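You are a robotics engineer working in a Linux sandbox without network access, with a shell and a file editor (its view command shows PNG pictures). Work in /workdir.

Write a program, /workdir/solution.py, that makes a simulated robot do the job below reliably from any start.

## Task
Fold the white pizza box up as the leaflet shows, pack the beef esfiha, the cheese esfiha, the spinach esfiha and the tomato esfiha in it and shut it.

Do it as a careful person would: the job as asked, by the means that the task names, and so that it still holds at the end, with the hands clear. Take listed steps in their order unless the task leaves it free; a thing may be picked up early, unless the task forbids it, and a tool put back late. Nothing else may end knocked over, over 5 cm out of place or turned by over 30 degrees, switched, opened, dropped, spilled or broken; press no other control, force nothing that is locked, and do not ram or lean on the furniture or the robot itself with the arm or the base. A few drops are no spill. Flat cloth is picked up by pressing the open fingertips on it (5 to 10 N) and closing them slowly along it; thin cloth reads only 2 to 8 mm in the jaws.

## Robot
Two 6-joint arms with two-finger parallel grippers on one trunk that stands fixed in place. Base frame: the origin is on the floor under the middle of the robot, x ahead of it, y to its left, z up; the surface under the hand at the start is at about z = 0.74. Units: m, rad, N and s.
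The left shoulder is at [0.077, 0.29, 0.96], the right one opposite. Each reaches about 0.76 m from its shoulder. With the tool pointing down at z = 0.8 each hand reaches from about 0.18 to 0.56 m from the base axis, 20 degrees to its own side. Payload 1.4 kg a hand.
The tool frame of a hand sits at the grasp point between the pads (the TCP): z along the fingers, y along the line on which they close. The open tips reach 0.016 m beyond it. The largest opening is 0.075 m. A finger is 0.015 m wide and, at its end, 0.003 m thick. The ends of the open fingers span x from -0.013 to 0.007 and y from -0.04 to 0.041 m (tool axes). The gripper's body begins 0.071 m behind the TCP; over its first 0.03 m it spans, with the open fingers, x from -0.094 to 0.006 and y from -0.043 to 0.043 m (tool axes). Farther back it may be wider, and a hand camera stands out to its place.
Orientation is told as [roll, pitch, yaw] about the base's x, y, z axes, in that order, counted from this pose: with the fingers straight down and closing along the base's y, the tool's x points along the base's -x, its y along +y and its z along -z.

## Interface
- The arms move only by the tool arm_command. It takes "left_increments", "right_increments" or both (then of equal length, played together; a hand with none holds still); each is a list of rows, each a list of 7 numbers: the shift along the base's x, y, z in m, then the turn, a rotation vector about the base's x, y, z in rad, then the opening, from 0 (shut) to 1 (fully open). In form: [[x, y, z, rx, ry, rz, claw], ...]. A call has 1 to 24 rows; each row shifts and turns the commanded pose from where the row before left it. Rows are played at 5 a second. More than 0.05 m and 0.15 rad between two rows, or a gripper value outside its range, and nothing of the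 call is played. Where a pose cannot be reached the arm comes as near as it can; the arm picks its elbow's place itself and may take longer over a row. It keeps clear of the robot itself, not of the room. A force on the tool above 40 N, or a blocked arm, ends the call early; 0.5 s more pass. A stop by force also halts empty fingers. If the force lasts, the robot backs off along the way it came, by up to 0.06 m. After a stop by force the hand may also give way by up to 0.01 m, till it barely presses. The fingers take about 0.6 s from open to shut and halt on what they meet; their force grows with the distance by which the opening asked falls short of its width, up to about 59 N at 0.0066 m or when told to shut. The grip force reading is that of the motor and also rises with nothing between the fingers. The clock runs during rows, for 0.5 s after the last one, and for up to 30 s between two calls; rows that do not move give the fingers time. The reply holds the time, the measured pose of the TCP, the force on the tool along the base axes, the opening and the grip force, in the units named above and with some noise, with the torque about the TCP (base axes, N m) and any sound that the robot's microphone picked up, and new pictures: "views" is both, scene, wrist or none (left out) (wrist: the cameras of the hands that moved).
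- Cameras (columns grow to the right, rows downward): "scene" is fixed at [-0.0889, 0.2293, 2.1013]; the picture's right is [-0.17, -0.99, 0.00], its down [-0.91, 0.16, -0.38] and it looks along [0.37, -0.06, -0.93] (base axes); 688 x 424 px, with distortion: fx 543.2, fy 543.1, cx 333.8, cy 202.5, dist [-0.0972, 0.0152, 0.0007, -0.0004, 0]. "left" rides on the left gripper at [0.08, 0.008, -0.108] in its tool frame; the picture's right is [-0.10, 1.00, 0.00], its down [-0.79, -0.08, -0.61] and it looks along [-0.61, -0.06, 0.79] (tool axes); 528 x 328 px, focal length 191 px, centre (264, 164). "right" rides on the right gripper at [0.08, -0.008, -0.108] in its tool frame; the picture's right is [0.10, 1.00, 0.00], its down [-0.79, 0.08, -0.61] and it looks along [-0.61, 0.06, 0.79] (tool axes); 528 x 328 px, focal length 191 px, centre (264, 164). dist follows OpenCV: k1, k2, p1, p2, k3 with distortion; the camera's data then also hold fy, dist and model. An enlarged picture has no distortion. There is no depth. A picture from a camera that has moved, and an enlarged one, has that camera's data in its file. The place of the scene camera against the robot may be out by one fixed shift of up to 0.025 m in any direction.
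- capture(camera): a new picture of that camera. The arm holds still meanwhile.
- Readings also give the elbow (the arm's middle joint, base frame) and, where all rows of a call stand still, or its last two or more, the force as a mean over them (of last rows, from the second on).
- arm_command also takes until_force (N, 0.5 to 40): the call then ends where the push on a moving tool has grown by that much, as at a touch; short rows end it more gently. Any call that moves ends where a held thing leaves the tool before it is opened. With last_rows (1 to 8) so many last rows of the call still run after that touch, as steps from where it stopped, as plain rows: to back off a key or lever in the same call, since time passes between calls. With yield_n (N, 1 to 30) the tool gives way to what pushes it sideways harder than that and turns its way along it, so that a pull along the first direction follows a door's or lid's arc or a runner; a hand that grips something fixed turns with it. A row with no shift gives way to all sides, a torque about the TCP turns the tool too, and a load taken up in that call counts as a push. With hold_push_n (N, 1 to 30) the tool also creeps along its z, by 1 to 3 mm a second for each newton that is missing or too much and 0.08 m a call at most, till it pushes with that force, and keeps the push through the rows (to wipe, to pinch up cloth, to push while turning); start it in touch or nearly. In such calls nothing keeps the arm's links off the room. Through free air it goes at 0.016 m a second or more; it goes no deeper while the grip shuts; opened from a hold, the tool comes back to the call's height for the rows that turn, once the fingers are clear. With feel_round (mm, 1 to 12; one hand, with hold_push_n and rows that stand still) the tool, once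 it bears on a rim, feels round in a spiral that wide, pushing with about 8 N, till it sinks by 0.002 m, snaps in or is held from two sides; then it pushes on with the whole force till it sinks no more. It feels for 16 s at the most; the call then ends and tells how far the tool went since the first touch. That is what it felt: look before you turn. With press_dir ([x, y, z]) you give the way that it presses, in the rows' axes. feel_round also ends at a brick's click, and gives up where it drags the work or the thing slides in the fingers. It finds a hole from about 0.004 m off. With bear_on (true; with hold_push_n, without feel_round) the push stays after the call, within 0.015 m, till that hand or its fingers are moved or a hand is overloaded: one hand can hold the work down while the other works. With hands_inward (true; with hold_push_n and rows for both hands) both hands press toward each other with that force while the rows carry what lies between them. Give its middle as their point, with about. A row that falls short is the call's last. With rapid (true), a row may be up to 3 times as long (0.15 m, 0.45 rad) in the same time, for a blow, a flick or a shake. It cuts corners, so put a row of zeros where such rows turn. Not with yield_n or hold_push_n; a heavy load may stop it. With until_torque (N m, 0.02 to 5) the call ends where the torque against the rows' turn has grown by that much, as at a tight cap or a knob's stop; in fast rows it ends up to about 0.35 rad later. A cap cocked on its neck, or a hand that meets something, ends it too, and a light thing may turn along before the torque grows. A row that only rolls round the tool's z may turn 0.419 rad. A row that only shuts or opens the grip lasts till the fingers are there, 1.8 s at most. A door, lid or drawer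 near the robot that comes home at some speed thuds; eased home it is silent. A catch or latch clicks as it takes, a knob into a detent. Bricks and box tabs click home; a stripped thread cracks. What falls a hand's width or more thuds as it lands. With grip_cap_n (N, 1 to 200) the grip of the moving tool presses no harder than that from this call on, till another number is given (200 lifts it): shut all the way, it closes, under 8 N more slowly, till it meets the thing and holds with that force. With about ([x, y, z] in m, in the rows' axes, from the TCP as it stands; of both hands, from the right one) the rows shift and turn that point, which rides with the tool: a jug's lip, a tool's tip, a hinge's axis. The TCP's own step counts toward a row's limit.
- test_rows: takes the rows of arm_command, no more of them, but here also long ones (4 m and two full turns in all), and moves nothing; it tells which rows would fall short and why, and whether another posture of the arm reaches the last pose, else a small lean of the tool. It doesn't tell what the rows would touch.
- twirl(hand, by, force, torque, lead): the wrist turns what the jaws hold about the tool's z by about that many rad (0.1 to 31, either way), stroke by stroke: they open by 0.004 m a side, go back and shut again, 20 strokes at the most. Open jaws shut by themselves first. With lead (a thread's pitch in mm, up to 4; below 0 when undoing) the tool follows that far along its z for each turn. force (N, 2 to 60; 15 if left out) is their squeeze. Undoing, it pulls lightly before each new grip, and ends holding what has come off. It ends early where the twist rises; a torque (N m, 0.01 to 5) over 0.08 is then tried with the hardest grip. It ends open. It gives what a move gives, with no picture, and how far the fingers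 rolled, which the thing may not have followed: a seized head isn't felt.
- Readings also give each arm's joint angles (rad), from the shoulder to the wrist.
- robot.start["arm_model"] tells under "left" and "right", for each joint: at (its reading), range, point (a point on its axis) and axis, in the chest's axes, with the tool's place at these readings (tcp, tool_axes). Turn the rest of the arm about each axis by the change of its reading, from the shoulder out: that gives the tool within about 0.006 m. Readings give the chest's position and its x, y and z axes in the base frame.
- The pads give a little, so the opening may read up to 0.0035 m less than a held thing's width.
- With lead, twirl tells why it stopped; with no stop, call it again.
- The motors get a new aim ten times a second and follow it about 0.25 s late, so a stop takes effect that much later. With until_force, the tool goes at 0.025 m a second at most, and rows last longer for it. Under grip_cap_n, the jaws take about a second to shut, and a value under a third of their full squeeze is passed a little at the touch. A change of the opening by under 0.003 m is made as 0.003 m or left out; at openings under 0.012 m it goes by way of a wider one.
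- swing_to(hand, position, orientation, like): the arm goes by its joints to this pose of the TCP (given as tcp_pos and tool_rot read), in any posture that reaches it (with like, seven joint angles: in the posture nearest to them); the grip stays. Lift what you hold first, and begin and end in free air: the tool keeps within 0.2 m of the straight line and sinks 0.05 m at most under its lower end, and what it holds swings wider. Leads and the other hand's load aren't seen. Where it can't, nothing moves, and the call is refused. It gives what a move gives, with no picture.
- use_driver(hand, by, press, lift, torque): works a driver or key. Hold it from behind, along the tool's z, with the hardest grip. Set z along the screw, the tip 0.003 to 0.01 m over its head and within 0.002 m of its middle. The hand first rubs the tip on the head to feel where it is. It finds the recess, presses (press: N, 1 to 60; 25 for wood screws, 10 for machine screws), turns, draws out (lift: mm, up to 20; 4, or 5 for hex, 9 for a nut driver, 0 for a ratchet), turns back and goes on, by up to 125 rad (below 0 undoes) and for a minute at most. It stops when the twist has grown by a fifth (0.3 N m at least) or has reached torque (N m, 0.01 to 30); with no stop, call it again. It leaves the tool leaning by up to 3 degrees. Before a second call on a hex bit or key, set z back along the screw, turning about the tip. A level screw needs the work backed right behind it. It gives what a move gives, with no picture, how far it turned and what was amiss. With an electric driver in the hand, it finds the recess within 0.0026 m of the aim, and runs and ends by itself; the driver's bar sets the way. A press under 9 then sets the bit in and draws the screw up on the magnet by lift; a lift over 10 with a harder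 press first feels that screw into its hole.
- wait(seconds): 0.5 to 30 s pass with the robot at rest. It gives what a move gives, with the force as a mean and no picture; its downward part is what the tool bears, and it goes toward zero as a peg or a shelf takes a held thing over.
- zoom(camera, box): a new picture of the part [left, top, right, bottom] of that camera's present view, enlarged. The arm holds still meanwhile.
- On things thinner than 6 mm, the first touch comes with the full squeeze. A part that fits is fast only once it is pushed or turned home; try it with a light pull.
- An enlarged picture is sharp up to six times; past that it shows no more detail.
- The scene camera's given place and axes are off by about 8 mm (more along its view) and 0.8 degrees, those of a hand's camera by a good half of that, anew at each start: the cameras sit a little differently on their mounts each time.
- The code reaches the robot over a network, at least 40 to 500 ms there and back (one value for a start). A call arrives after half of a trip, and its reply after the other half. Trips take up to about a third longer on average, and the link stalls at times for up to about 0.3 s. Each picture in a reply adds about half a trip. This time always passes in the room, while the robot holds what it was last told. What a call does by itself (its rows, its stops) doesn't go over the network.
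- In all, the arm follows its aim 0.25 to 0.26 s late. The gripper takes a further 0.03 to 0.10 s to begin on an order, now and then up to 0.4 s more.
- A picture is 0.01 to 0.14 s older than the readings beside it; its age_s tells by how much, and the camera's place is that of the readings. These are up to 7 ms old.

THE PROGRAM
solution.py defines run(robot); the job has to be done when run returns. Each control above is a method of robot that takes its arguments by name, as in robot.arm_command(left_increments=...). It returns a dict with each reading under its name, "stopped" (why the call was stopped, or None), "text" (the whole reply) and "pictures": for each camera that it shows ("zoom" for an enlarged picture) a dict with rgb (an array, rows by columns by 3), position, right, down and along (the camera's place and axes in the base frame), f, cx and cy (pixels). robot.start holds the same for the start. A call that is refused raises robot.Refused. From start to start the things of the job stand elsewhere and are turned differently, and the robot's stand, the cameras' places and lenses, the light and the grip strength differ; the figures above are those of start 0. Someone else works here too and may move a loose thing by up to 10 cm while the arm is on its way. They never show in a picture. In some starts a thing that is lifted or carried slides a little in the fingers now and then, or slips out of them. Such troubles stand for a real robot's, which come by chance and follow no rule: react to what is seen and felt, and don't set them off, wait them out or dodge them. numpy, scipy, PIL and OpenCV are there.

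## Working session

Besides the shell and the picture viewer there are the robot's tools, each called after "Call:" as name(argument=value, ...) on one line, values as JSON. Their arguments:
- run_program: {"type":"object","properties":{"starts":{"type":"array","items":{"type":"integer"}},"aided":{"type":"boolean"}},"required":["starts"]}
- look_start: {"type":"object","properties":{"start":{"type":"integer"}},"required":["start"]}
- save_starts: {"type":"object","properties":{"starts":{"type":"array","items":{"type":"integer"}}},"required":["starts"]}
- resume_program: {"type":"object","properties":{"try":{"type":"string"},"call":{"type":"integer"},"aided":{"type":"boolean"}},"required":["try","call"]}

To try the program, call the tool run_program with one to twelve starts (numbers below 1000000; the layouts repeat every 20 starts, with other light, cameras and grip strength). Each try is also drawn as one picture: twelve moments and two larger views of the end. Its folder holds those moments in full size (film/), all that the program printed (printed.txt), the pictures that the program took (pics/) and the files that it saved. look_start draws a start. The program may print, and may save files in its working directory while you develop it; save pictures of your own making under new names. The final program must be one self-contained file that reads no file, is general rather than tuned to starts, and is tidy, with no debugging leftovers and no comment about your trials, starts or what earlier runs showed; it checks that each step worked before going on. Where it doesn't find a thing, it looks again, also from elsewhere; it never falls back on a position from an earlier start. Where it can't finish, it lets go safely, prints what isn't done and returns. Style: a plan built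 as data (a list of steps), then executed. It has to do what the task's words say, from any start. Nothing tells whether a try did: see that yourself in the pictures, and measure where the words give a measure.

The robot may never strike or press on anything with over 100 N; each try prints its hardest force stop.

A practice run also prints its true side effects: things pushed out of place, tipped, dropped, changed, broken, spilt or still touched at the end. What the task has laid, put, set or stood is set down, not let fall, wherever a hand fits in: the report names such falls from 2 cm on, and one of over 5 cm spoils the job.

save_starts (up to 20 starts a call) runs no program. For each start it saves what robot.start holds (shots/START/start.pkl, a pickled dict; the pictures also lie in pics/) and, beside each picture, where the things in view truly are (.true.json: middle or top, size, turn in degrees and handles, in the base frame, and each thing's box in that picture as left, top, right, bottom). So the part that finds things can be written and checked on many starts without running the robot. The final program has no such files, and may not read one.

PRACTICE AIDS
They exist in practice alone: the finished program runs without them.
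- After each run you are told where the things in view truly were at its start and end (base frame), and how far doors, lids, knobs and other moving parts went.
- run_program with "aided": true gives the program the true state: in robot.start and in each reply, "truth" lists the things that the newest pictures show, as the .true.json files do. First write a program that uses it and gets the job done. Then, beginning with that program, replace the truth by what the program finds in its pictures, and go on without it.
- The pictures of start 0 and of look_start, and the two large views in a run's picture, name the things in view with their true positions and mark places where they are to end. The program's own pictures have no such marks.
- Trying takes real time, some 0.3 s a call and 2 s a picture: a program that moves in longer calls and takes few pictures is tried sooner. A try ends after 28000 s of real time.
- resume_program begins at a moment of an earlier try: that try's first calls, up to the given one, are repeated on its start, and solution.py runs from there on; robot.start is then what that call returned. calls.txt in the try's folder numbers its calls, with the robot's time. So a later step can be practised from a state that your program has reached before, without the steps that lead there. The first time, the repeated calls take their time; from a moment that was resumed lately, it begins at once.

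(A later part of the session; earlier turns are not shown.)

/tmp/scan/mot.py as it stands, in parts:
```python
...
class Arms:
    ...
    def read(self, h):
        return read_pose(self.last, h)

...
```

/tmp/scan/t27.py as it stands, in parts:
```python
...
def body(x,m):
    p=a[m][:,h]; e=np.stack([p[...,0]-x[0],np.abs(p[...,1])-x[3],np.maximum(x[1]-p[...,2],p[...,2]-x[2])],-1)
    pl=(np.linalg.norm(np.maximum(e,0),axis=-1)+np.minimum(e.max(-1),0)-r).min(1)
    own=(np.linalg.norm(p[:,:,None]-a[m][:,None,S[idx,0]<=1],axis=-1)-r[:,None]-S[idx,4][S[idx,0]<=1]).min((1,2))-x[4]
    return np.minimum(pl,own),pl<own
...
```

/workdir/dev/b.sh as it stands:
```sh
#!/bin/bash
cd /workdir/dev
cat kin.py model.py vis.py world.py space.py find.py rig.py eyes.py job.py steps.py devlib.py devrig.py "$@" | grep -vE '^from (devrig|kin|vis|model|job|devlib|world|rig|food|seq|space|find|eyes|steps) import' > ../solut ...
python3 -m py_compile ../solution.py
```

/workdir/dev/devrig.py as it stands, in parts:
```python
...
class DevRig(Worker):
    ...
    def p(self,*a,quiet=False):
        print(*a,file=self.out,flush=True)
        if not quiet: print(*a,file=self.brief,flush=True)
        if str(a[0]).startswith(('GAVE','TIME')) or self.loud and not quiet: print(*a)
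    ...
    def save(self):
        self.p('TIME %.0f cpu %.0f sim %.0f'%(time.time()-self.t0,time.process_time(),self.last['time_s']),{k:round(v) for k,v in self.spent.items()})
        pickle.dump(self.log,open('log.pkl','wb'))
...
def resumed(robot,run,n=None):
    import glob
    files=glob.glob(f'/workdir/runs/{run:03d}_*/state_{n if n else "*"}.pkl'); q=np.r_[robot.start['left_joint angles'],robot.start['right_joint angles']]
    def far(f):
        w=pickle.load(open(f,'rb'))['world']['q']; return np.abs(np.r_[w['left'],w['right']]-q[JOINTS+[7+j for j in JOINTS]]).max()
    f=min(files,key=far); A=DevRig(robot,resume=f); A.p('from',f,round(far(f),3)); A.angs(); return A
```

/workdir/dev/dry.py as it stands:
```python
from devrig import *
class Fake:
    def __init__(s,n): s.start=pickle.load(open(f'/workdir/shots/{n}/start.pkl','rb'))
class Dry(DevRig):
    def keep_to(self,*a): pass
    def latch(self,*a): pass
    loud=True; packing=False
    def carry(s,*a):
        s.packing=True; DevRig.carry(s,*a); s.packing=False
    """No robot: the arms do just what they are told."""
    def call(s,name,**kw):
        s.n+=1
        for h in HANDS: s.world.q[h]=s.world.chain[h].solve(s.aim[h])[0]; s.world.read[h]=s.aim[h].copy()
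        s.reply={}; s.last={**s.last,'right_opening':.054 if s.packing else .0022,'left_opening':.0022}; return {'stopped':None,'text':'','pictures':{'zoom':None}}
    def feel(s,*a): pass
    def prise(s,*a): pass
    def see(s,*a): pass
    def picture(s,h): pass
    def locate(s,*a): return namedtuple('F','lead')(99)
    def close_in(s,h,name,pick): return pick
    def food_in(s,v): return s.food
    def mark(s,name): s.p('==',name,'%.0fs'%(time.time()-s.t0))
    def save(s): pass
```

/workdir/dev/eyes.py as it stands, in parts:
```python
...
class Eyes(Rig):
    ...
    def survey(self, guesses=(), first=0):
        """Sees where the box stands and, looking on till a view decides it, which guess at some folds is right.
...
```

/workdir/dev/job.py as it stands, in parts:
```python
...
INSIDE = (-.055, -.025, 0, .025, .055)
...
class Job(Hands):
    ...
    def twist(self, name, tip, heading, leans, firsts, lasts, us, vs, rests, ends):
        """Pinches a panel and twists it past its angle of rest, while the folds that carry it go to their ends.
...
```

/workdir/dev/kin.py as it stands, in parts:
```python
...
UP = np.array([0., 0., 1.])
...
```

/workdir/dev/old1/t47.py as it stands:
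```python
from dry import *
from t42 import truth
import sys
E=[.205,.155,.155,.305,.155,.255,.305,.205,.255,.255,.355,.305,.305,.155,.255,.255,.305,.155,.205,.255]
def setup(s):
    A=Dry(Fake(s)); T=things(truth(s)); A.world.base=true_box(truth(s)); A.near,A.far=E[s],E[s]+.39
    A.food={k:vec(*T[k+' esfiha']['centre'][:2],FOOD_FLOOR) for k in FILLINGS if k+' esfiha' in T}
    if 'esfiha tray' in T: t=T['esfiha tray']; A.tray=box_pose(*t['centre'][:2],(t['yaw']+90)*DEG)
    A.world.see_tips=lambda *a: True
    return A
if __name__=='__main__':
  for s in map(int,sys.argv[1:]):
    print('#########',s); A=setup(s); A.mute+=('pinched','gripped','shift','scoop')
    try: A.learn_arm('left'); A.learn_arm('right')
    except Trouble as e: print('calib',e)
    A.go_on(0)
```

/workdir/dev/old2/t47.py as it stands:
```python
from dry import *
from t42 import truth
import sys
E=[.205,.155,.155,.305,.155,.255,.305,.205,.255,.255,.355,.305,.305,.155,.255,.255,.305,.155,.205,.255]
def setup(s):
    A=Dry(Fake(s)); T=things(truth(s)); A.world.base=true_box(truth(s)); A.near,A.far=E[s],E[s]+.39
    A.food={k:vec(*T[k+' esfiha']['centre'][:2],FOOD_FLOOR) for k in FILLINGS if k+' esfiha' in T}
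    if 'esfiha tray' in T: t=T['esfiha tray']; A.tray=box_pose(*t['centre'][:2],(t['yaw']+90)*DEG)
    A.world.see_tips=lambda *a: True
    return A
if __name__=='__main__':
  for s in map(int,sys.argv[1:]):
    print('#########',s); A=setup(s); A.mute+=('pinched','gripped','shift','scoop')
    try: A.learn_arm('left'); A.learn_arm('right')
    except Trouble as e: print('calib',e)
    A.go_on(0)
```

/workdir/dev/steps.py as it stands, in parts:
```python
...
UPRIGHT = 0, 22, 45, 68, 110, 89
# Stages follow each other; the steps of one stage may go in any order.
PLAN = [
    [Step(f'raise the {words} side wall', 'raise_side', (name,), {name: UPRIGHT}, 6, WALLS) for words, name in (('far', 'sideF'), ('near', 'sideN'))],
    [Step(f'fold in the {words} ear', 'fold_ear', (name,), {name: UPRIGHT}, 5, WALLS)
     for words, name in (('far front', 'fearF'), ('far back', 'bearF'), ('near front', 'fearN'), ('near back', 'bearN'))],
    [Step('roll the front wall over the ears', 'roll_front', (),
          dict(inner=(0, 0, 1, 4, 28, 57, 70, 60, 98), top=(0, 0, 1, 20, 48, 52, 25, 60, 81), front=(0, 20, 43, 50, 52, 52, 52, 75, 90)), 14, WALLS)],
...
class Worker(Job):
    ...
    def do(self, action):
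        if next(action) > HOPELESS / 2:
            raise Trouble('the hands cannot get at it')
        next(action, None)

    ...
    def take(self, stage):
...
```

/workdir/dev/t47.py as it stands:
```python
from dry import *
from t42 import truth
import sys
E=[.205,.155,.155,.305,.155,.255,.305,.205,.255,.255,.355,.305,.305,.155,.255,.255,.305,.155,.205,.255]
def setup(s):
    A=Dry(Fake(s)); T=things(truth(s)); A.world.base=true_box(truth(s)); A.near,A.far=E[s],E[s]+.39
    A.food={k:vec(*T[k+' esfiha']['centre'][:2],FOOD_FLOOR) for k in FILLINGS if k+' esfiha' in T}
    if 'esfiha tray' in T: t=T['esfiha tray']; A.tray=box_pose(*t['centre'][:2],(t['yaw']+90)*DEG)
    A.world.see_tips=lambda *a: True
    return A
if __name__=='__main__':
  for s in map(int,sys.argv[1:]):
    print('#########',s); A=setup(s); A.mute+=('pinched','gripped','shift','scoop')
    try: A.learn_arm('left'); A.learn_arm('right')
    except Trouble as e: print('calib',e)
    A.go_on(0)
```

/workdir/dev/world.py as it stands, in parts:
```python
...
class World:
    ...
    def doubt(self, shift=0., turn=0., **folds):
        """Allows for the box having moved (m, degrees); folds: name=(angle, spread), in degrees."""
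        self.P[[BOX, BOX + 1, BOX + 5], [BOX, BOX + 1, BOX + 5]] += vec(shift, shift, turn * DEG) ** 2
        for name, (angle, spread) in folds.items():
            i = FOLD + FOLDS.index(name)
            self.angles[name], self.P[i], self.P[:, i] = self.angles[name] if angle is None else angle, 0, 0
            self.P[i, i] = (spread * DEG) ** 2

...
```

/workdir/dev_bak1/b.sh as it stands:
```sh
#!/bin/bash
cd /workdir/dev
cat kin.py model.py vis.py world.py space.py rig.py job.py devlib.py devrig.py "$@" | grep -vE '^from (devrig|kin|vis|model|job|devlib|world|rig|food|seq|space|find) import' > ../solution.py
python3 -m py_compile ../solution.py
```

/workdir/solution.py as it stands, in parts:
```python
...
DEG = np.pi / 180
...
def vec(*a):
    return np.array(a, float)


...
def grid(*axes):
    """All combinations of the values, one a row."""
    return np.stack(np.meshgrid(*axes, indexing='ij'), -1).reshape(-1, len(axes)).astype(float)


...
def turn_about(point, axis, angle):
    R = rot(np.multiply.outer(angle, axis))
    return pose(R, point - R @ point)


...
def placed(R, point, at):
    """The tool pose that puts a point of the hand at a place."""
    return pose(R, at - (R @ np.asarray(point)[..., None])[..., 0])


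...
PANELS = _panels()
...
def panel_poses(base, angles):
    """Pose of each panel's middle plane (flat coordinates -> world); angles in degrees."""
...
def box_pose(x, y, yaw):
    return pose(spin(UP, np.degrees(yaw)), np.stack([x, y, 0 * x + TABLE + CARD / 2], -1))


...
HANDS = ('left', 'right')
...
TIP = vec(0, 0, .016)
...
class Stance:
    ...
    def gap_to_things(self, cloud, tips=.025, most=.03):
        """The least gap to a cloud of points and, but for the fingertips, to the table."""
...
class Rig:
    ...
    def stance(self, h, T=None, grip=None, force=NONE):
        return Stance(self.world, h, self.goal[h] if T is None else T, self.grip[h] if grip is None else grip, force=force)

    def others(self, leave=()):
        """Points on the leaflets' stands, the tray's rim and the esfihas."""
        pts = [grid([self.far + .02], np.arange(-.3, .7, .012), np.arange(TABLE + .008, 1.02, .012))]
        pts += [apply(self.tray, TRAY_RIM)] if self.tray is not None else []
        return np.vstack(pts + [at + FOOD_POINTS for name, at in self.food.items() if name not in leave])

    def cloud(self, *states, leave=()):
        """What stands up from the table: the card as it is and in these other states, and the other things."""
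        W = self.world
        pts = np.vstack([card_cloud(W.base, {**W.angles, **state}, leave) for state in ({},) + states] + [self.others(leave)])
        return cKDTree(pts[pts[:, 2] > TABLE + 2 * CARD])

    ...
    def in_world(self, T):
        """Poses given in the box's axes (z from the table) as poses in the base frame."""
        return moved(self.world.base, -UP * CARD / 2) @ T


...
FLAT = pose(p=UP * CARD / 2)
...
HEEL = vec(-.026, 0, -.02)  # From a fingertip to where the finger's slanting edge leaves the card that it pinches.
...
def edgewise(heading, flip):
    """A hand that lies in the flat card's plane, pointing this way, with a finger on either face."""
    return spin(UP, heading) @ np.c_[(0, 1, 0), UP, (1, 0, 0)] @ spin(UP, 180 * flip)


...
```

```bash
cd /workdir/dev; mkdir -p old3; cp kin.py model.py vis.py world.py space.py find.py rig.py eyes.py job.py steps.py main.py old3/; cat > e32.py <<'E'
def run(robot):
    A=resumed(robot,87); A.loud=True; A.mute=('felt','prise','rise','in','see','locate','tips','place')
    plain=A.call
    def call(name,**kw):
        if name=='wait' and kw['seconds']>2 and A.dwell:
            left=A.dwell
            while left>0: r=plain('wait',seconds=min(left,30)); left-=30
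            return r
        return plain(name,**kw)
    A.call=call; A.dwell=0
    try:
        A.take(PLAN[4])
        for last,dwell,rest in ((100,30,65),(100,120,75),(125,30,85),(125,180,95)):
            A.dwell=dwell; A.p('EXPERIMENT',last,dwell)
            A.do(A.twist('flap', (0, .343), -90, (-45, -30, -15, 0, 15, 30, 45), (0,), (last,), INSIDE, INSIDE, {'flap': rest}, {'back': 15}))
            A.world.doubt(flap=(rest,10)); A.survey([{'flap':a} for a in (45,60,75,90,105)])
    except Trouble as e: A.p('GAVE UP',e)
    finally: A.save()
E
./b.sh e32.py; grep -n "wing" ../runs/087_start77/brief.txt | head -2
```

```text
37:== fold in the near wing 1.8 @330 797s
39:370 box [349. 115.  -7.] [-8.8 -2.  -0.6] wingN=89(+1)
```

Call:
resume_program(try="087_start77", call=330, aided=true)

```text
start 77: the program crashed; ended at 663 s after 0 calls; force stops 0; side effects: none; picture: runs/091_start77/film.png
truly, at the start (base frame, m): white pizza box middle [0.381, 0.153, 0.741], turned 14.0 degrees; beef esfiha middle [0.253, -0.211, 0.752], turned -97.0 degrees; white pizza box inside top [0.381, 0.155, 0.743], turned 14.0 degrees; cheese esfiha middle [0.327, -0.163, 0.752], turned -27.0 degrees; spinach esfiha middle [0.388, -0.227, 0.752], turned 43.0 degrees; tomato esfiha middle [0.462, -0.179, 0.752], turned 113.0 degrees; white pizza box left side middle [0.269, 0.125, 0.741], turned to 0.0 degrees (shut 90.0, open 0.0); white pizza box left front ear middle [0.299, 0.006, 0.741], turned to -0.0 degrees (shut 90.0, open 0.0); white pizza box front wall middle [0.41, 0.036, 0.741], turned to -0.0 degrees (shut 90.0, open 0.0); white pizza box left back ear middle [0.24, 0.242, 0.741], turned to 0.0 degrees (shut 90.0, open 0.0); white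 pizza box back wall middle [0.352, 0.27, 0.741], turned to -0.0 degrees (shut 90.0, open 0.0); white pizza box wall top middle [0.417, 0.009, 0.741], turned to -0.0 degrees (shut 90.0, open 0.0); white pizza box inner wall middle [0.424, -0.017, 0.741], turned to 0.0 degrees (shut 90.0, open 0.0); white pizza box right side middle [0.494, 0.181, 0.741], turned to 0.0 degrees (shut 90.0, open 0.0); esfiha tray middle [0.358, -0.195, 0.744], turned -97.0 degrees; white pizza box right front ear middle [0.523, 0.062, 0.741], turned to -0.0 degrees (shut 90.0, open 0.0)
truly, at the end (base frame, m): white pizza box middle [0.359, 0.114, 0.741], turned -6.0 degrees; beef esfiha middle [0.253, -0.211, 0.752], turned -97.0 degrees; white pizza box inside top [0.359, 0.115, 0.743], turned -6.0 degrees; cheese esfiha middle [0.327, -0.163, 0.752], turned -27.0 degrees; spinach esfiha middle [0.388, -0.227, 0.752], turned 43.0 degrees; tomato esfiha middle [0.462, -0.179, 0.752], turned 113.0 degrees; white pizza box left back ear middle [0.304, 0.214, 0.766], turned to 89.2 degrees (shut 90.0, open 0.0); white pizza box right back ear middle [0.434, 0.2, 0.766], turned to 89.3 degrees (shut 90.0, open 0.0); white pizza box back wall middle [0.372, 0.234, 0.742], turned to 0.1 degrees (shut 90.0, open 0.0); white pizza box left side middle [0.268, 0.123, 0.766], turned to 88.8 degrees (shut 90.0, open 0.0); white pizza box right side middle [0.451, 0.104, 0.766], turned to 88.8 degrees (shut 90.0, open 0.0); white pizza box wall top middle [0.349, 0.021, 0.79], turned to 81.7 degrees (shut 90.0, open 0.0); white pizza box inner wall middle [0.35, 0.025, 0.767], turned to 97.3 degrees (shut 90.0, open 0.0); white pizza box left front ear middle [0.287, 0.027, 0.766], turned to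 89.6 degrees (shut 90.0, open 0.0); white pizza box lid middle [0.384, 0.349, 0.742], turned to -0.2 degrees (shut 90.0, open 0.0); white pizza box front wall middle [0.349, 0.017, 0.766], turned to 89.5 degrees (shut 90.0, open 0.0)
truly, parts that move: white pizza box left side turns from 90 (shut) to 0 (open) degrees: 0 at the start, 0 to 147 on the way, 88.8 at the end; white pizza box left front ear turns from 90 (shut) to 0 (open) degrees: -0 at the start, -28.9 to 163.7 on the way, 89.6 at the end; white pizza box front wall turns from 90 (shut) to 0 (open) degrees: -0 at the start, -0.1 to 90.7 on the way, 89.5 at the end; white pizza box left back ear turns from 90 (shut) to 0 (open) degrees: 0 at the start, -28.8 to 163.1 on the way, 89.2 at the end; white pizza box back wall turns from 90 (shut) to 0 (open) degrees: -0 at the start, -1.8 to 0.2 on the way, 0.1 at the end; white pizza box wall top turns from 90 (shut) to 0 (open) degrees: -0 at the start, -0 to 97.3 on the way, 81.7 at the end; white pizza box inner wall turns from 90 (shut) to 0 (open) degrees: 0 at the start, 0 to 99.1 on the way, 97.3 at the end; white pizza box right side turns from 90 (shut) to 0 (open) degrees: 0 at the start, 0 to 146.8 on the way, 88.8 at the end
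TIME 3 cpu 4 sim 663 {}
Traceback (most recent call last):
  File "solution.py", line 2016, in run
    A.take(PLAN[4])
    ~~~~~~^^^^^^^^^
  File "solution.py", line 1884, in take
    self.attempt(step, min(costs) + 2 * (self.failures in (3, 6)))
    ~~~~~~~~~~~~^^^^^^^^^^^^^^^^^^^^^^^^^^^^^^^^^^^^^^^^^^^^^^^^^^
  File "solution.py", line 1982, in attempt
    self.mark(f'{step.words} {cost:.1f}'); Worker.attempt(self,step,cost)
    ~~~~~~~~~^^^^^^^^^^^^^^^^^^^^^^^^^^^^
  File "solution.py", line 1946, in mark
    pickle.dump(dict(start=self.start,world=w,rig=r),open(f'state_{self.n}.pkl','wb')); self.p(f'== {name} @{self.n} {time.time()-self.t0:.0f}s')
    ~~~~~~~~~~~^^^^^^^^^^^^^^^^^^^^^^^^^^^^^^^^^^^^^^^^^^^^^^^^^^^^^^^^^^^^^^^^^^^^^^^
AttributeError: Can't get local object 'run.<locals>.call'
```

```bash
cd /workdir/dev; cat > e32.py <<'E'
plain=DevRig.call
def call(A,name,**kw):
    if name=='wait' and kw['seconds']>2 and A.dwell:
        left=A.dwell
        while left>0: r=plain(A,'wait',seconds=min(left,30)); left-=30
        return r
    return plain(A,name,**kw)
DevRig.call=call; DevRig.dwell=0
def run(robot):
    A=resumed(robot,87); A.loud=True; A.mute=('felt','prise','rise','in','see','locate','tips','place')
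    try:
        A.take(PLAN[4])
        for last,dwell,rest in ((100,30,65),(100,120,75),(125,30,85),(125,180,95)):
            A.dwell=dwell; A.p('EXPERIMENT',last,dwell)
            A.do(A.twist('flap', (0, .343), -90, (-45, -30, -15, 0, 15, 30, 45), (0,), (last,), INSIDE, INSIDE, {'flap': rest}, {'back': 15}))
            A.world.doubt(flap=(rest,10)); A.survey([{'flap':a} for a in (45,60,75,90,105)])
    except Trouble as e: A.p('GAVE UP',e)
    finally: A.save()
E
./b.sh e32.py
```

```text
(no output)
```

Call:
resume_program(try="087_start77", call=330, aided=true)

```text
start 77: the program ran to its end; ended at 1270 s after 136 calls; force stops 0; side effects: none; picture: runs/092_start77/film.png
truly, at the start (base frame, m): white pizza box middle [0.381, 0.153, 0.741], turned 14.0 degrees; beef esfiha middle [0.253, -0.211, 0.752], turned -97.0 degrees; white pizza box inside top [0.381, 0.155, 0.743], turned 14.0 degrees; cheese esfiha middle [0.327, -0.163, 0.752], turned -27.0 degrees; spinach esfiha middle [0.388, -0.227, 0.752], turned 43.0 degrees; tomato esfiha middle [0.462, -0.179, 0.752], turned 113.0 degrees; white pizza box left side middle [0.269, 0.125, 0.741], turned to 0.0 degrees (shut 90.0, open 0.0); white pizza box left front ear middle [0.299, 0.006, 0.741], turned to -0.0 degrees (shut 90.0, open 0.0); white pizza box front wall middle [0.41, 0.036, 0.741], turned to -0.0 degrees (shut 90.0, open 0.0); white pizza box left back ear middle [0.24, 0.242, 0.741], turned to 0.0 degrees (shut 90.0, open 0.0); white pizza box back wall middle [0.352, 0.27, 0.741], turned to -0.0 degrees (shut 90.0, open 0.0); white pizza box wall top middle [0.417, 0.009, 0.741], turned to -0.0 degrees (shut 90.0, open 0.0); white pizza box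 inner wall middle [0.424, -0.017, 0.741], turned to 0.0 degrees (shut 90.0, open 0.0); white pizza box right side middle [0.494, 0.181, 0.741], turned to 0.0 degrees (shut 90.0, open 0.0); esfiha tray middle [0.358, -0.195, 0.744], turned -97.0 degrees; white pizza box right front ear middle [0.523, 0.062, 0.741], turned to -0.0 degrees (shut 90.0, open 0.0)
truly, at the end (base frame, m): white pizza box middle [0.361, 0.116, 0.741], turned -7.0 degrees; beef esfiha middle [0.253, -0.211, 0.752], turned -97.0 degrees; white pizza box inside top [0.361, 0.118, 0.743], turned -7.0 degrees; cheese esfiha middle [0.327, -0.163, 0.752], turned -27.0 degrees; spinach esfiha middle [0.388, -0.227, 0.752], turned 43.0 degrees; tomato esfiha middle [0.462, -0.179, 0.752], turned 113.0 degrees; white pizza box left back ear middle [0.308, 0.217, 0.766], turned to 89.9 degrees (shut 90.0, open 0.0); white pizza box right back ear middle [0.437, 0.201, 0.766], turned to 89.8 degrees (shut 90.0, open 0.0); white pizza box back wall middle [0.376, 0.234, 0.751], turned to 23.0 degrees (shut 90.0, open 0.0); white pizza box left side middle [0.27, 0.128, 0.766], turned to 88.8 degrees (shut 90.0, open 0.0); white pizza box lid middle [0.388, 0.332, 0.81], turned to 9.7 degrees (shut 90.0, open 0.0); white pizza box left lid wing middle [0.283, 0.348, 0.812], turned to 0.1 degrees (shut 90.0, open 0.0); white pizza box right side middle [0.452, 0.105, 0.766], turned to 88.8 degrees (shut 90.0, open 0.0); white pizza box wall top middle [0.349, 0.023, 0.79], turned to 82.1 degrees (shut 90.0, open 0.0); white pizza box lid flap middle [0.397, 0.403, 0.878], turned to 74.1 degrees (shut 90.0, open 0.0); white pizza box inner wall middle [0.35, 0.027, 0.767], turned to 97.0 degrees (shut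 90.0, open 0.0)
truly, parts that move: white pizza box left side turns from 90 (shut) to 0 (open) degrees: 0 at the start, 0 to 88.8 on the way, 88.8 at the end; white pizza box left front ear turns from 90 (shut) to 0 (open) degrees: -0 at the start, -0 to 89.6 on the way, 89.6 at the end; white pizza box front wall turns from 90 (shut) to 0 (open) degrees: -0 at the start, -0 to 89.5 on the way, 89.5 at the end; white pizza box left back ear turns from 90 (shut) to 0 (open) degrees: 0 at the start, 0 to 90.2 on the way, 89.9 at the end; white pizza box back wall turns from 90 (shut) to 0 (open) degrees: -0 at the start, -0 to 90.5 on the way, 23 at the end; white pizza box wall top turns from 90 (shut) to 0 (open) degrees: -0 at the start, -0 to 82.1 on the way, 82.1 at the end; white pizza box inner wall turns from 90 (shut) to 0 (open) degrees: 0 at the start, 0 to 97.3 on the way, 97 at the end; white pizza box right side turns from 90 (shut) to 0 (open) degrees: 0 at the start, 0 to 88.8 on the way, 88.8 at the end
== raise the back wall and the lid 0.7 @330 3s
330 plan (0.6621457482976141, array([-40.,   0.,  10., -15.]), array([  5.9, -26. ])) 
367 box [350. 110.  -7.] [-9.4 -4.2 -0.6] lid=10(-1) back=32(+1)
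EXPERIMENT 100 30
367 plan ('left', [0.36, 30.0], array([  1.,  30.,   0., 100.]), array([ 0. , -0.1])) 
378 pinched l [ -0.8 287.2 155.2] F [ 0.  2. -0.] 2.1 flap=-1 [-9.9 -4.5 -0.5]
380 twisted l [  1.3 303.8 100.5] F [-1.  1.  1.]  flap=99 back=14 [-11.9  -5.1   0.1]
392 box [352. 110.  -7.] [-9.1 -5.3 -0.5] flap=58(+0) back=23(+0)
EXPERIMENT 100 120
392 plan ('left', [0.0, 30.0], array([  1.,   0.,   0., 100.]), array([0.1, 0. ])) 
404 pinched l [ -0.8 295.5 131.3] F [-3. -1.  0.] 2.1  [-9.5 -4.9 -0.6]
409 twisted l [ -0.6 301.2 104.5] F [ 0. -0. -0.]  flap=100 inner=97 back=16 [-9.4 -5.7 -0.4]
417 box [352. 111.  -7.] [-9.  -5.1 -0.5] 
EXPERIMENT 125 30
417 plan ('left', [0.0, 30.0], array([  1.,   0.,   0., 125.]), array([0.1, 0. ])) 
429 pinched l [ -0.3 295.2 133.7] F [-0.  1.  1.] 2.1  [-9.2 -4.5 -0.6]
431 twisted l [ -0.6 295.4  98. ] F [-1.  1.  2.]  flap=125 back=15 [-9.2 -4.5 -0.6]
439 box [352. 112.  -7.] [-8.8 -3.9 -0.6] flap=74(+0)
EXPERIMENT 125 180
439 plan ('left', [0.0, 30.0], array([  1.,   0.,   0., 125.]), array([0.1, 0. ])) 
451 pinched l [ -0.  292.7 130.5] F [1. 0. 0.] 2.1  [-10.   -2.4  -0.7]
458 twisted l [  1.3 295.2  97. ] F [0. 0. 0.]  flap=125 back=15 [-10.1  -2.5  -0.5]
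466 box [353. 114.  -8.] [-8.3 -2.3 -0.6] 
TIME 577 cpu 41 sim 1270 {'arm_command': 166, 'wait': 363, 'capture': 9}
```

```bash
cd /workdir/dev; cp final_089.py ../solution.py
cat > t90.py <<'E'
from t47 import *
A=setup(1); W=A.world; A.food={}; A.tray=None
full=dict(sideN=90,sideF=90,fearN=90,fearF=90,bearN=90,bearF=90,front=90,top=81,inner=98)
def poses(name,ways,shares):
    parent,hinge,axis,_=PANELS[name]; flip,lean,first,last=ways.T; s=np.sign(hinge[0])
    carrier=panel_poses(FLAT,W.angles)[parent]
    turn=turn_about(hinge,axis,np.radians(first[:,None]+np.outer(last-first,shares)))
    R,out=edgewise(-90-s*lean,flip),np.cross(UP,axis)
    return carrier@turn@placed(R,TIP,vec(s*.114,.294,0)+np.outer(np.maximum(-R@HEEL@out-.016,0),out))[:,None]
for back,lid in eval(sys.argv[1]):
  for far,x,y,yaw in eval(sys.argv[2]):
    A.far=far; W.base=box_pose(x,y,yaw*DEG); W.angles.update(full,back=back,lid=lid)
    for name in('wingN','wingF'):
      out=[]
      for first,last in ((0,146),(0,90),(45,146)):
        best=[]
        for h in HANDS:
            g=grid((0,1),(-10,0,10,20,30,40,50,65),(first,),(last,))
            S=A.stance(h,A.in_world(poses(name,g,np.linspace(0,1,9))),.003)
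            oth=S.gap_to_things(cKDTree(A.others()),tips=1).min(1); card=S.gap_to_things(A.cloud(leave=[name]),1).min(1)
            m=np.c_[S.reach.min(1),S.body.min(1),oth,card]*1000; sc=(m+[0,0,0,0]).min(1)-20*(card<.001); i=sc.argmax(); best.append((sc[i],h[0],g[i],m[i]))
        _,h,q,m=max(best,key=lambda b:b[0]); out.append('%d-%d %s f%d l%d r%d b%d o%d c%d'%(first,last,h,q[0],q[1],*np.minimum(m,99)))
      print(back,lid,far,x,y,yaw,name,' | '.join(out))
E
python3 t90.py "[(50,15),(53,35)]" "[(.545,.33,.1,0),(.545,.30,.1,-15),(.545,.33,.2,15),(.645,.35,.1,0),(.745,.42,.1,0)]" 2>&1 | tail -30
```

```text
50 15 0.545 0.33 0.1 0 wingN 0-146 l f1 l-10 r0 b1 o30 c-2 | 0-90 l f1 l-10 r22 b2 o30 c-2 | 45-146 l f1 l-10 r0 b15 o30 c-2
50 15 0.545 0.33 0.1 0 wingF 0-146 l f1 l10 r-47 b99 o1 c-1 | 0-90 l f1 l0 r18 b99 o8 c8 | 45-146 l f0 l-10 r-6 b99 o30 c-2
50 15 0.545 0.3 0.1 -15 wingN 0-146 l f1 l10 r11 b12 o30 c-1 | 0-90 l f1 l20 r33 b-1 o30 c-1 | 45-146 l f1 l20 r3 b22 o30 c-1
50 15 0.545 0.3 0.1 -15 wingF 0-146 l f1 l20 r-61 b99 o-2 c-7 | 0-90 l f1 l-10 r9 b99 o0 c0 | 45-146 l f0 l0 r10 b99 o29 c-2
50 15 0.545 0.33 0.2 15 wingN 0-146 l f1 l-10 r15 b-10 o30 c-2 | 0-90 l f1 l-10 r15 b-9 o30 c-2 | 45-146 l f1 l0 r19 b-5 o30 c-2
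50 15 0.545 0.33 0.2 15 wingF 0-146 l f1 l20 r-50 b89 o4 c0 | 0-90 l f1 l0 r20 b99 o30 c16 | 45-146 l f0 l-10 r8 b99 o30 c-2
50 15 0.645 0.35 0.1 0 wingN 0-146 l f1 l-10 r-5 b14 o30 c-2 | 0-90 l f1 l-10 r23 b14 o30 c-2 | 45-146 l f0 l30 r3 b-3 o30 c0
50 15 0.645 0.35 0.1 0 wingF 0-146 l f1 l10 r-47 b99 o30 c-1 | 0-90 l f1 l0 r11 b99 o30 c16 | 45-146 l f0 l-10 r-8 b99 o30 c-2
50 15 0.745 0.42 0.1 0 wingN 0-146 l f1 l-10 r-19 b62 o30 c-2 | 0-90 l f1 l30 r36 b3 o30 c2 | 45-146 l f0 l20 r-7 b56 o30 c-1
50 15 0.745 0.42 0.1 0 wingF 0-146 l f1 l0 r-57 b99 o30 c-1 | 0-90 l f1 l-10 r6 b99 o30 c3 | 45-146 l f0 l0 r-11 b99 o30 c-2
53 35 0.545 0.33 0.1 0 wingN 0-146 l f0 l40 r-18 b-22 o30 c-1 | 0-90 l f1 l10 r5 b13 o30 c-1 | 45-146 l f0 l0 r29 b48 o30 c-1
53 35 0.545 0.33 0.1 0 wingF 0-146 l f1 l0 r-15 b99 o10 c-1 | 0-90 l f1 l0 r14 b99 o10 c10 | 45-146 l f1 l10 r-7 b99 o6 c-1
53 35 0.545 0.3 0.1 -15 wingN 0-146 l f1 l-10 r-35 b16 o30 c-2 | 0-90 l f1 l-10 r22 b16 o30 c-2 | 45-146 r f1 l65 r19 b10 o30 c-1
53 35 0.545 0.3 0.1 -15 wingF 0-146 l f1 l10 r-31 b99 o1 c-1 | 0-90 l f1 l0 r11 b99 o8 c8 | 45-146 l f0 l-10 r-22 b99 o30 c-2
53 35 0.545 0.33 0.2 15 wingN 0-146 l f0 l40 r-15 b-48 o30 c-1 | 0-90 r f1 l65 r-18 b0 o30 c21 | 45-146 l f0 l30 r2 b0 o30 c0
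53 35 0.545 0.33 0.2 15 wingF 0-146 l f1 l10 r-14 b99 o30 c-1 | 0-90 l f1 l0 r24 b99 o30 c16 | 45-146 l f1 l20 r-12 b99 o17 c0
53 35 0.645 0.35 0.1 0 wingN 0-146 l f0 l30 r-20 b-16 o30 c0 | 0-90 l f0 l40 r2 b-13 o30 c25 | 45-146 l f0 l0 r32 b57 o30 c-1
53 35 0.645 0.35 0.1 0 wingF 0-146 l f1 l0 r-17 b99 o30 c-1 | 0-90 l f1 l0 r7 b99 o30 c16 | 45-146 l f1 l0 r-17 b99 o30 c-1
53 35 0.745 0.42 0.1 0 wingN 0-146 l f0 l40 r-58 b33 o30 c-1 | 0-90 l f1 l30 r-4 b27 o30 c2 | 45-146 l f0 l0 r17 b99 o30 c-1
53 35 0.745 0.42 0.1 0 wingF 0-146 l f1 l-10 r-30 b99 o30 c-2 | 0-90 l f1 l-10 r5 b99 o30 c3 | 45-146 l f1 l0 r-23 b99 o30 c-1
```

```bash
cd /workdir/dev; python3 - <<'E'
s=open('steps.py').read()
old="# Stages follow each other; the steps of one stage may go in any order.\n"
new=old+"# They keep the leaflet's order, but the wings come before the back wall: on a raised lid a hand cannot bend them far enough to stay.\n"
new=old+"# They keep the leaflet's order, except that the wings are folded while the lid still lies on the table:\n# on a raised lid a hand has no room to bend them far enough to stay.\n"
assert s.count(old)==1
open('steps.py','w').write(s.replace(old,new))
E
python3 final.py; diff ../solution.py final_089.py; python3 -m py_compile ../solution.py && echo compiled; grep -n "open(\|pickle\|truth\|trace" ../solution.py | head
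```

```text
used once ['run']
1942 lines; {120: 75, 130: 0, 140: 0, 150: 0, 160: 0}
1808,1809d1807
< # They keep the leaflet's order, except that the wings are folded while the lid still lies on the table:
< # on a raised lid a hand has no room to bend them far enough to stay.
compiled
```

Call:
run_program(starts=[324,325,326,327,330,332,333,334,337,341,342,343], aided=false)

```text
start 324: the program ran to its end; ended at 1543 s after 851 calls; force stops 0; side effects: none; picture: runs/093_start324/film.png
truly, at the start (base frame, m): white pizza box middle [0.304, 0.214, 0.741], turned -24.0 degrees; beef esfiha middle [0.242, -0.148, 0.752], turned -86.0 degrees; white pizza box inside top [0.305, 0.216, 0.743], turned -24.0 degrees; cheese esfiha middle [0.305, -0.087, 0.752], turned -16.0 degrees; spinach esfiha middle [0.377, -0.138, 0.752], turned 54.0 degrees; tomato esfiha middle [0.441, -0.077, 0.752], turned 124.0 degrees; esfiha tray middle [0.341, -0.113, 0.744], turned -86.0 degrees; white pizza box front wall middle [0.255, 0.104, 0.741], turned to -0.0 degrees (shut 90.0, open 0.0); white pizza box wall top middle [0.244, 0.079, 0.741], turned to -0.0 degrees (shut 90.0, open 0.0); white pizza box right front ear middle [0.359, 0.055, 0.741], turned to -0.0 degrees (shut 90.0, open 0.0); white pizza box right side middle [0.41, 0.167, 0.741], turned to 0.0 degrees (shut 90.0, open 0.0); white pizza box inner wall middle [0.233, 0.054, 0.741], turned to 0.0 degrees (shut 90.0, open 0.0); white pizza box left side middle [0.198, 0.261, 0.741], turned to 0.0 degrees (shut 90.0, open 0.0); white pizza box back wall middle [0.353, 0.325, 0.741], turned to -0.0 degrees (shut 90.0, open 0.0); white pizza box right back ear middle [0.458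, 0.277, 0.741], turned to 0.0 degrees (shut 90.0, open 0.0); white pizza box left back ear middle [0.248, 0.371, 0.741], turned to 0.0 degrees (shut 90.0, open 0.0)
truly, at the end (base frame, m): white pizza box middle [0.361, 0.097, 0.741], turned 12.0 degrees; white pizza box left back ear middle [0.278, 0.173, 0.766], turned to 91.7 degrees (shut 90.0, open 0.0); white pizza box back wall middle [0.341, 0.191, 0.766], turned to 89.1 degrees (shut 90.0, open 0.0); white pizza box left lid wing middle [0.275, 0.081, 0.767], turned to 89.6 degrees (shut 90.0, open 0.0); white pizza box lid middle [0.36, 0.102, 0.786], turned to 92.9 degrees (shut 90.0, open 0.0); white pizza box left side middle [0.271, 0.077, 0.766], turned to 89.5 degrees (shut 90.0, open 0.0); white pizza box wall top middle [0.38, 0.005, 0.79], turned to 81.4 degrees (shut 90.0, open 0.0); white pizza box left front ear middle [0.319, -0.008, 0.766], turned to 89.6 degrees (shut 90.0, open 0.0); white pizza box right side middle [0.451, 0.116, 0.766], turned to 89.5 degrees (shut 90.0, open 0.0); white pizza box inner wall middle [0.38, 0.009, 0.767], turned to 97.7 degrees (shut 90.0, open 0.0); white pizza box front wall middle [0.381, 0.002, 0.766], turned to 89.5 degrees (shut 90.0, open 0.0); esfiha tray middle [0.341, -0.113, 0.744], turned -86.0 degrees
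truly, parts that move: white pizza box front wall turns from 90 (shut) to 0 (open) degrees: -0 at the start, -2.1 to 90.7 on the way, 89.5 at the end; white pizza box wall top turns from 90 (shut) to 0 (open) degrees: -0 at the start, -0.3 to 97.8 on the way, 81.4 at the end; white pizza box right front ear turns from 90 (shut) to 0 (open) degrees: -0 at the start, -27.9 to 154.5 on the way, 89.6 at the end; white pizza box right side turns from 90 (shut) to 0 (open) degrees: 0 at the start, 0 to 146.7 on the way, 89.5 at the end; white pizza box inner wall turns from 90 (shut) to 0 (open) degrees: 0 at the start, 0 to 109.6 on the way, 97.7 at the end; white pizza box left side turns from 90 (shut) to 0 (open) degrees: 0 at the start, -0.1 to 146.9 on the way, 89.5 at the end; white pizza box back wall turns from 90 (shut) to 0 (open) degrees: -0 at the start, -1.6 to 90.5 on the way, 89.1 at the end; white pizza box right back ear turns from 90 (shut) to 0 (open) degrees: 0 at the start, -27.9 to 161.2 on the way, 91.7 at the end
While trying to raise the near side wall: the edge slipped off the finger.
While trying to raise the near side wall: the edge slipped off the finger.
While trying to raise the near side wall: the edge slipped off the finger.
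While trying to raise the near side wall: the edge slipped off the finger.
While trying to raise the near side wall: the edge slipped off the finger.
The box is folded, packed and shut.

start 325: the program ran to its end; ended at 1244 s after 689 calls; force stops 1, the hardest at 40 N; side effects: none; picture: runs/093_start325/film.png
truly, at the start (base frame, m): white pizza box middle [0.507, 0.164, 0.741], turned -1.0 degrees; beef esfiha middle [0.556, -0.124, 0.752], turned 78.0 degrees; white pizza box inside top [0.507, 0.166, 0.743], turned -1.0 degrees; cheese esfiha middle [0.478, -0.165, 0.752], turned 148.0 degrees; spinach esfiha middle [0.423, -0.096, 0.752], turned -142.0 degrees; tomato esfiha middle [0.345, -0.137, 0.752], turned -72.0 degrees; white pizza box left front ear middle [0.389, 0.044, 0.741], turned to -0.0 degrees (shut 90.0, open 0.0); white pizza box left side middle [0.391, 0.166, 0.741], turned to 0.0 degrees (shut 90.0, open 0.0); white pizza box front wall middle [0.505, 0.043, 0.741], turned to -0.0 degrees (shut 90.0, open 0.0); white pizza box left back ear middle [0.394, 0.286, 0.741], turned to 0.0 degrees (shut 90.0, open 0.0); white pizza box wall top middle [0.504, 0.016, 0.741], turned to -0.0 degrees (shut 90.0, open 0.0); white pizza box inner wall middle [0.503, -0.011, 0.741], turned to 0.0 degrees (shut 90.0, open 0.0); white pizza box back wall middle [0.509, 0.285, 0.741], turned to -0.0 degrees (shut 90.0, open 0.0); esfiha tray middle [0.451, -0.131, 0.744], turned 78.0 degrees; white pizza box right front ear middle [0.62, 0.039, 0.741], turned to -0.0 degrees (shut 90.0, open 0.0); white pizza box right side middle [0.623, 0.161, 0.741], turned to 0.0 degrees (shut 90.0, open 0.0)
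truly, at the end (base frame, m): white pizza box middle [0.365, 0.104, 0.741], turned -3.0 degrees; white pizza box inside top [0.365, 0.105, 0.743], turned -3.0 degrees; white pizza box left back ear middle [0.305, 0.2, 0.766], turned to 89.4 degrees (shut 90.0, open 0.0); white pizza box back wall middle [0.37, 0.201, 0.766], turned to 87.7 degrees (shut 90.0, open 0.0); white pizza box left lid wing middle [0.278, 0.112, 0.767], turned to 88.7 degrees (shut 90.0, open 0.0); white pizza box lid middle [0.366, 0.11, 0.786], turned to 94.3 degrees (shut 90.0, open 0.0); white pizza box left side middle [0.274, 0.108, 0.766], turned to 89.5 degrees (shut 90.0, open 0.0); white pizza box right back ear middle [0.434, 0.194, 0.766], turned to 90.0 degrees (shut 90.0, open 0.0); white pizza box right lid wing middle [0.452, 0.104, 0.767], turned to 92.9 degrees (shut 90.0, open 0.0); white pizza box wall top middle [0.361, 0.01, 0.79], turned to 79.4 degrees (shut 90.0, open 0.0); white pizza box right side middle [0.457, 0.099, 0.766], turned to 89.6 degrees (shut 90.0, open 0.0); white pizza box lid flap middle [0.361, 0.018, 0.763], turned to 85.4 degrees (shut 90.0, open 0.0); white pizza box inner wall middle [0.361, 0.014, 0.767], turned to 99.6 degrees (shut 90.0, open 0.0); white pizza box front wall middle [0.361, 0.007, 0.766], turned to 89.5 degrees (shut 90.0, open 0.0); white pizza box right front ear middle [0.423, 0.007, 0.766], turned to 89.6 degrees (shut 90.0, open 0.0); esfiha tray middle [0.451, -0.131, 0.744], turned 78.0 degrees
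truly, parts that move: white pizza box left front ear turns from 90 (shut) to 0 (open) degrees: -0 at the start, -27.9 to 158.6 on the way, 89.6 at the end; white pizza box left side turns from 90 (shut) to 0 (open) degrees: 0 at the start, 0 to 146.2 on the way, 89.5 at the end; white pizza box front wall turns from 90 (shut) to 0 (open) degrees: -0 at the start, -2.1 to 90.7 on the way, 89.5 at the end; white pizza box left back ear turns from 90 (shut) to 0 (open) degrees: 0 at the start, -27.8 to 163.6 on the way, 89.4 at the end; white pizza box wall top turns from 90 (shut) to 0 (open) degrees: -0 at the start, -0.3 to 97.2 on the way, 79.4 at the end; white pizza box inner wall turns from 90 (shut) to 0 (open) degrees: 0 at the start, 0 to 108.5 on the way, 99.6 at the end; white pizza box back wall turns from 90 (shut) to 0 (open) degrees: -0 at the start, -0.5 to 90.5 on the way, 87.7 at the end; white pizza box right front ear turns from 90 (shut) to 0 (open) degrees: -0 at the start, -22 to 151.9 on the way, 89.6 at the end
While trying to fold in the near wing: the edge slipped off the finger.
The box is folded, packed and shut.

start 326: the program ran to its end; ended at 1274 s after 671 calls; force stops 0; side effects: none; picture: runs/093_start326/film.png
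truly, at the start (base frame, m): white pizza box middle [0.512, 0.13, 0.741], turned 9.0 degrees; beef esfiha middle [0.42, -0.204, 0.752], turned -97.0 degrees; white pizza box inside top [0.512, 0.131, 0.743], turned 9.0 degrees; cheese esfiha middle [0.495, -0.157, 0.752], turned -27.0 degrees; spinach esfiha middle [0.555, -0.221, 0.752], turned 43.0 degrees; tomato esfiha middle [0.63, -0.174, 0.752], turned 113.0 degrees; white pizza box left side middle [0.398, 0.112, 0.741], turned to 0.0 degrees (shut 90.0, open 0.0); white pizza box left back ear middle [0.379, 0.23, 0.741], turned to 0.0 degrees (shut 90.0, open 0.0); white pizza box left front ear middle [0.417, -0.009, 0.741], turned to -0.0 degrees (shut 90.0, open 0.0); esfiha tray middle [0.525, -0.189, 0.744], turned -97.0 degrees; white pizza box back wall middle [0.493, 0.249, 0.741], turned to -0.0 degrees (shut 90.0, open 0.0); white pizza box front wall middle [0.531, 0.01, 0.741], turned to -0.0 degrees (shut 90.0, open 0.0); white pizza box inner wall middle [0.539, -0.043, 0.741], turned to 0.0 degrees (shut 90.0, open 0.0); white pizza box wall top middle [0.535, -0.017, 0.741], turned to -0.0 degrees (shut 90.0, open 0.0); white pizza box left lid wing middle [0.37, 0.35, 0.741], turned to 0.0 degrees (shut 90.0, open 0.0); white pizza box lid middle [0.475, 0.363, 0.741], turned to 0.0 degrees (shut 90.0, open 0.0)
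truly, at the end (base frame, m): white pizza box middle [0.353, 0.098, 0.741], turned 1.0 degrees; white pizza box left back ear middle [0.288, 0.19, 0.766], turned to 89.5 degrees (shut 90.0, open 0.0); white pizza box left lid wing middle [0.266, 0.1, 0.767], turned to 87.8 degrees (shut 90.0, open 0.0); white pizza box back wall middle [0.352, 0.195, 0.766], turned to 88.5 degrees (shut 90.0, open 0.0); white pizza box left side middle [0.262, 0.097, 0.766], turned to 89.5 degrees (shut 90.0, open 0.0); white pizza box lid middle [0.353, 0.104, 0.786], turned to 93.6 degrees (shut 90.0, open 0.0); white pizza box right back ear middle [0.417, 0.191, 0.766], turned to 91.0 degrees (shut 90.0, open 0.0); white pizza box wall top middle [0.355, 0.004, 0.79], turned to 79.3 degrees (shut 90.0, open 0.0); white pizza box right lid wing middle [0.439, 0.103, 0.767], turned to 94.3 degrees (shut 90.0, open 0.0); white pizza box inner wall middle [0.355, 0.008, 0.767], turned to 99.7 degrees (shut 90.0, open 0.0); white pizza box right side middle [0.445, 0.099, 0.766], turned to 89.5 degrees (shut 90.0, open 0.0); white pizza box front wall middle [0.355, 0.001, 0.766], turned to 89.5 degrees (shut 90.0, open 0.0); white pizza box right front ear middle [0.417, 0.005, 0.766], turned to 89.6 degrees (shut 90.0, open 0.0); esfiha tray middle [0.525, -0.189, 0.744], turned -97.0 degrees
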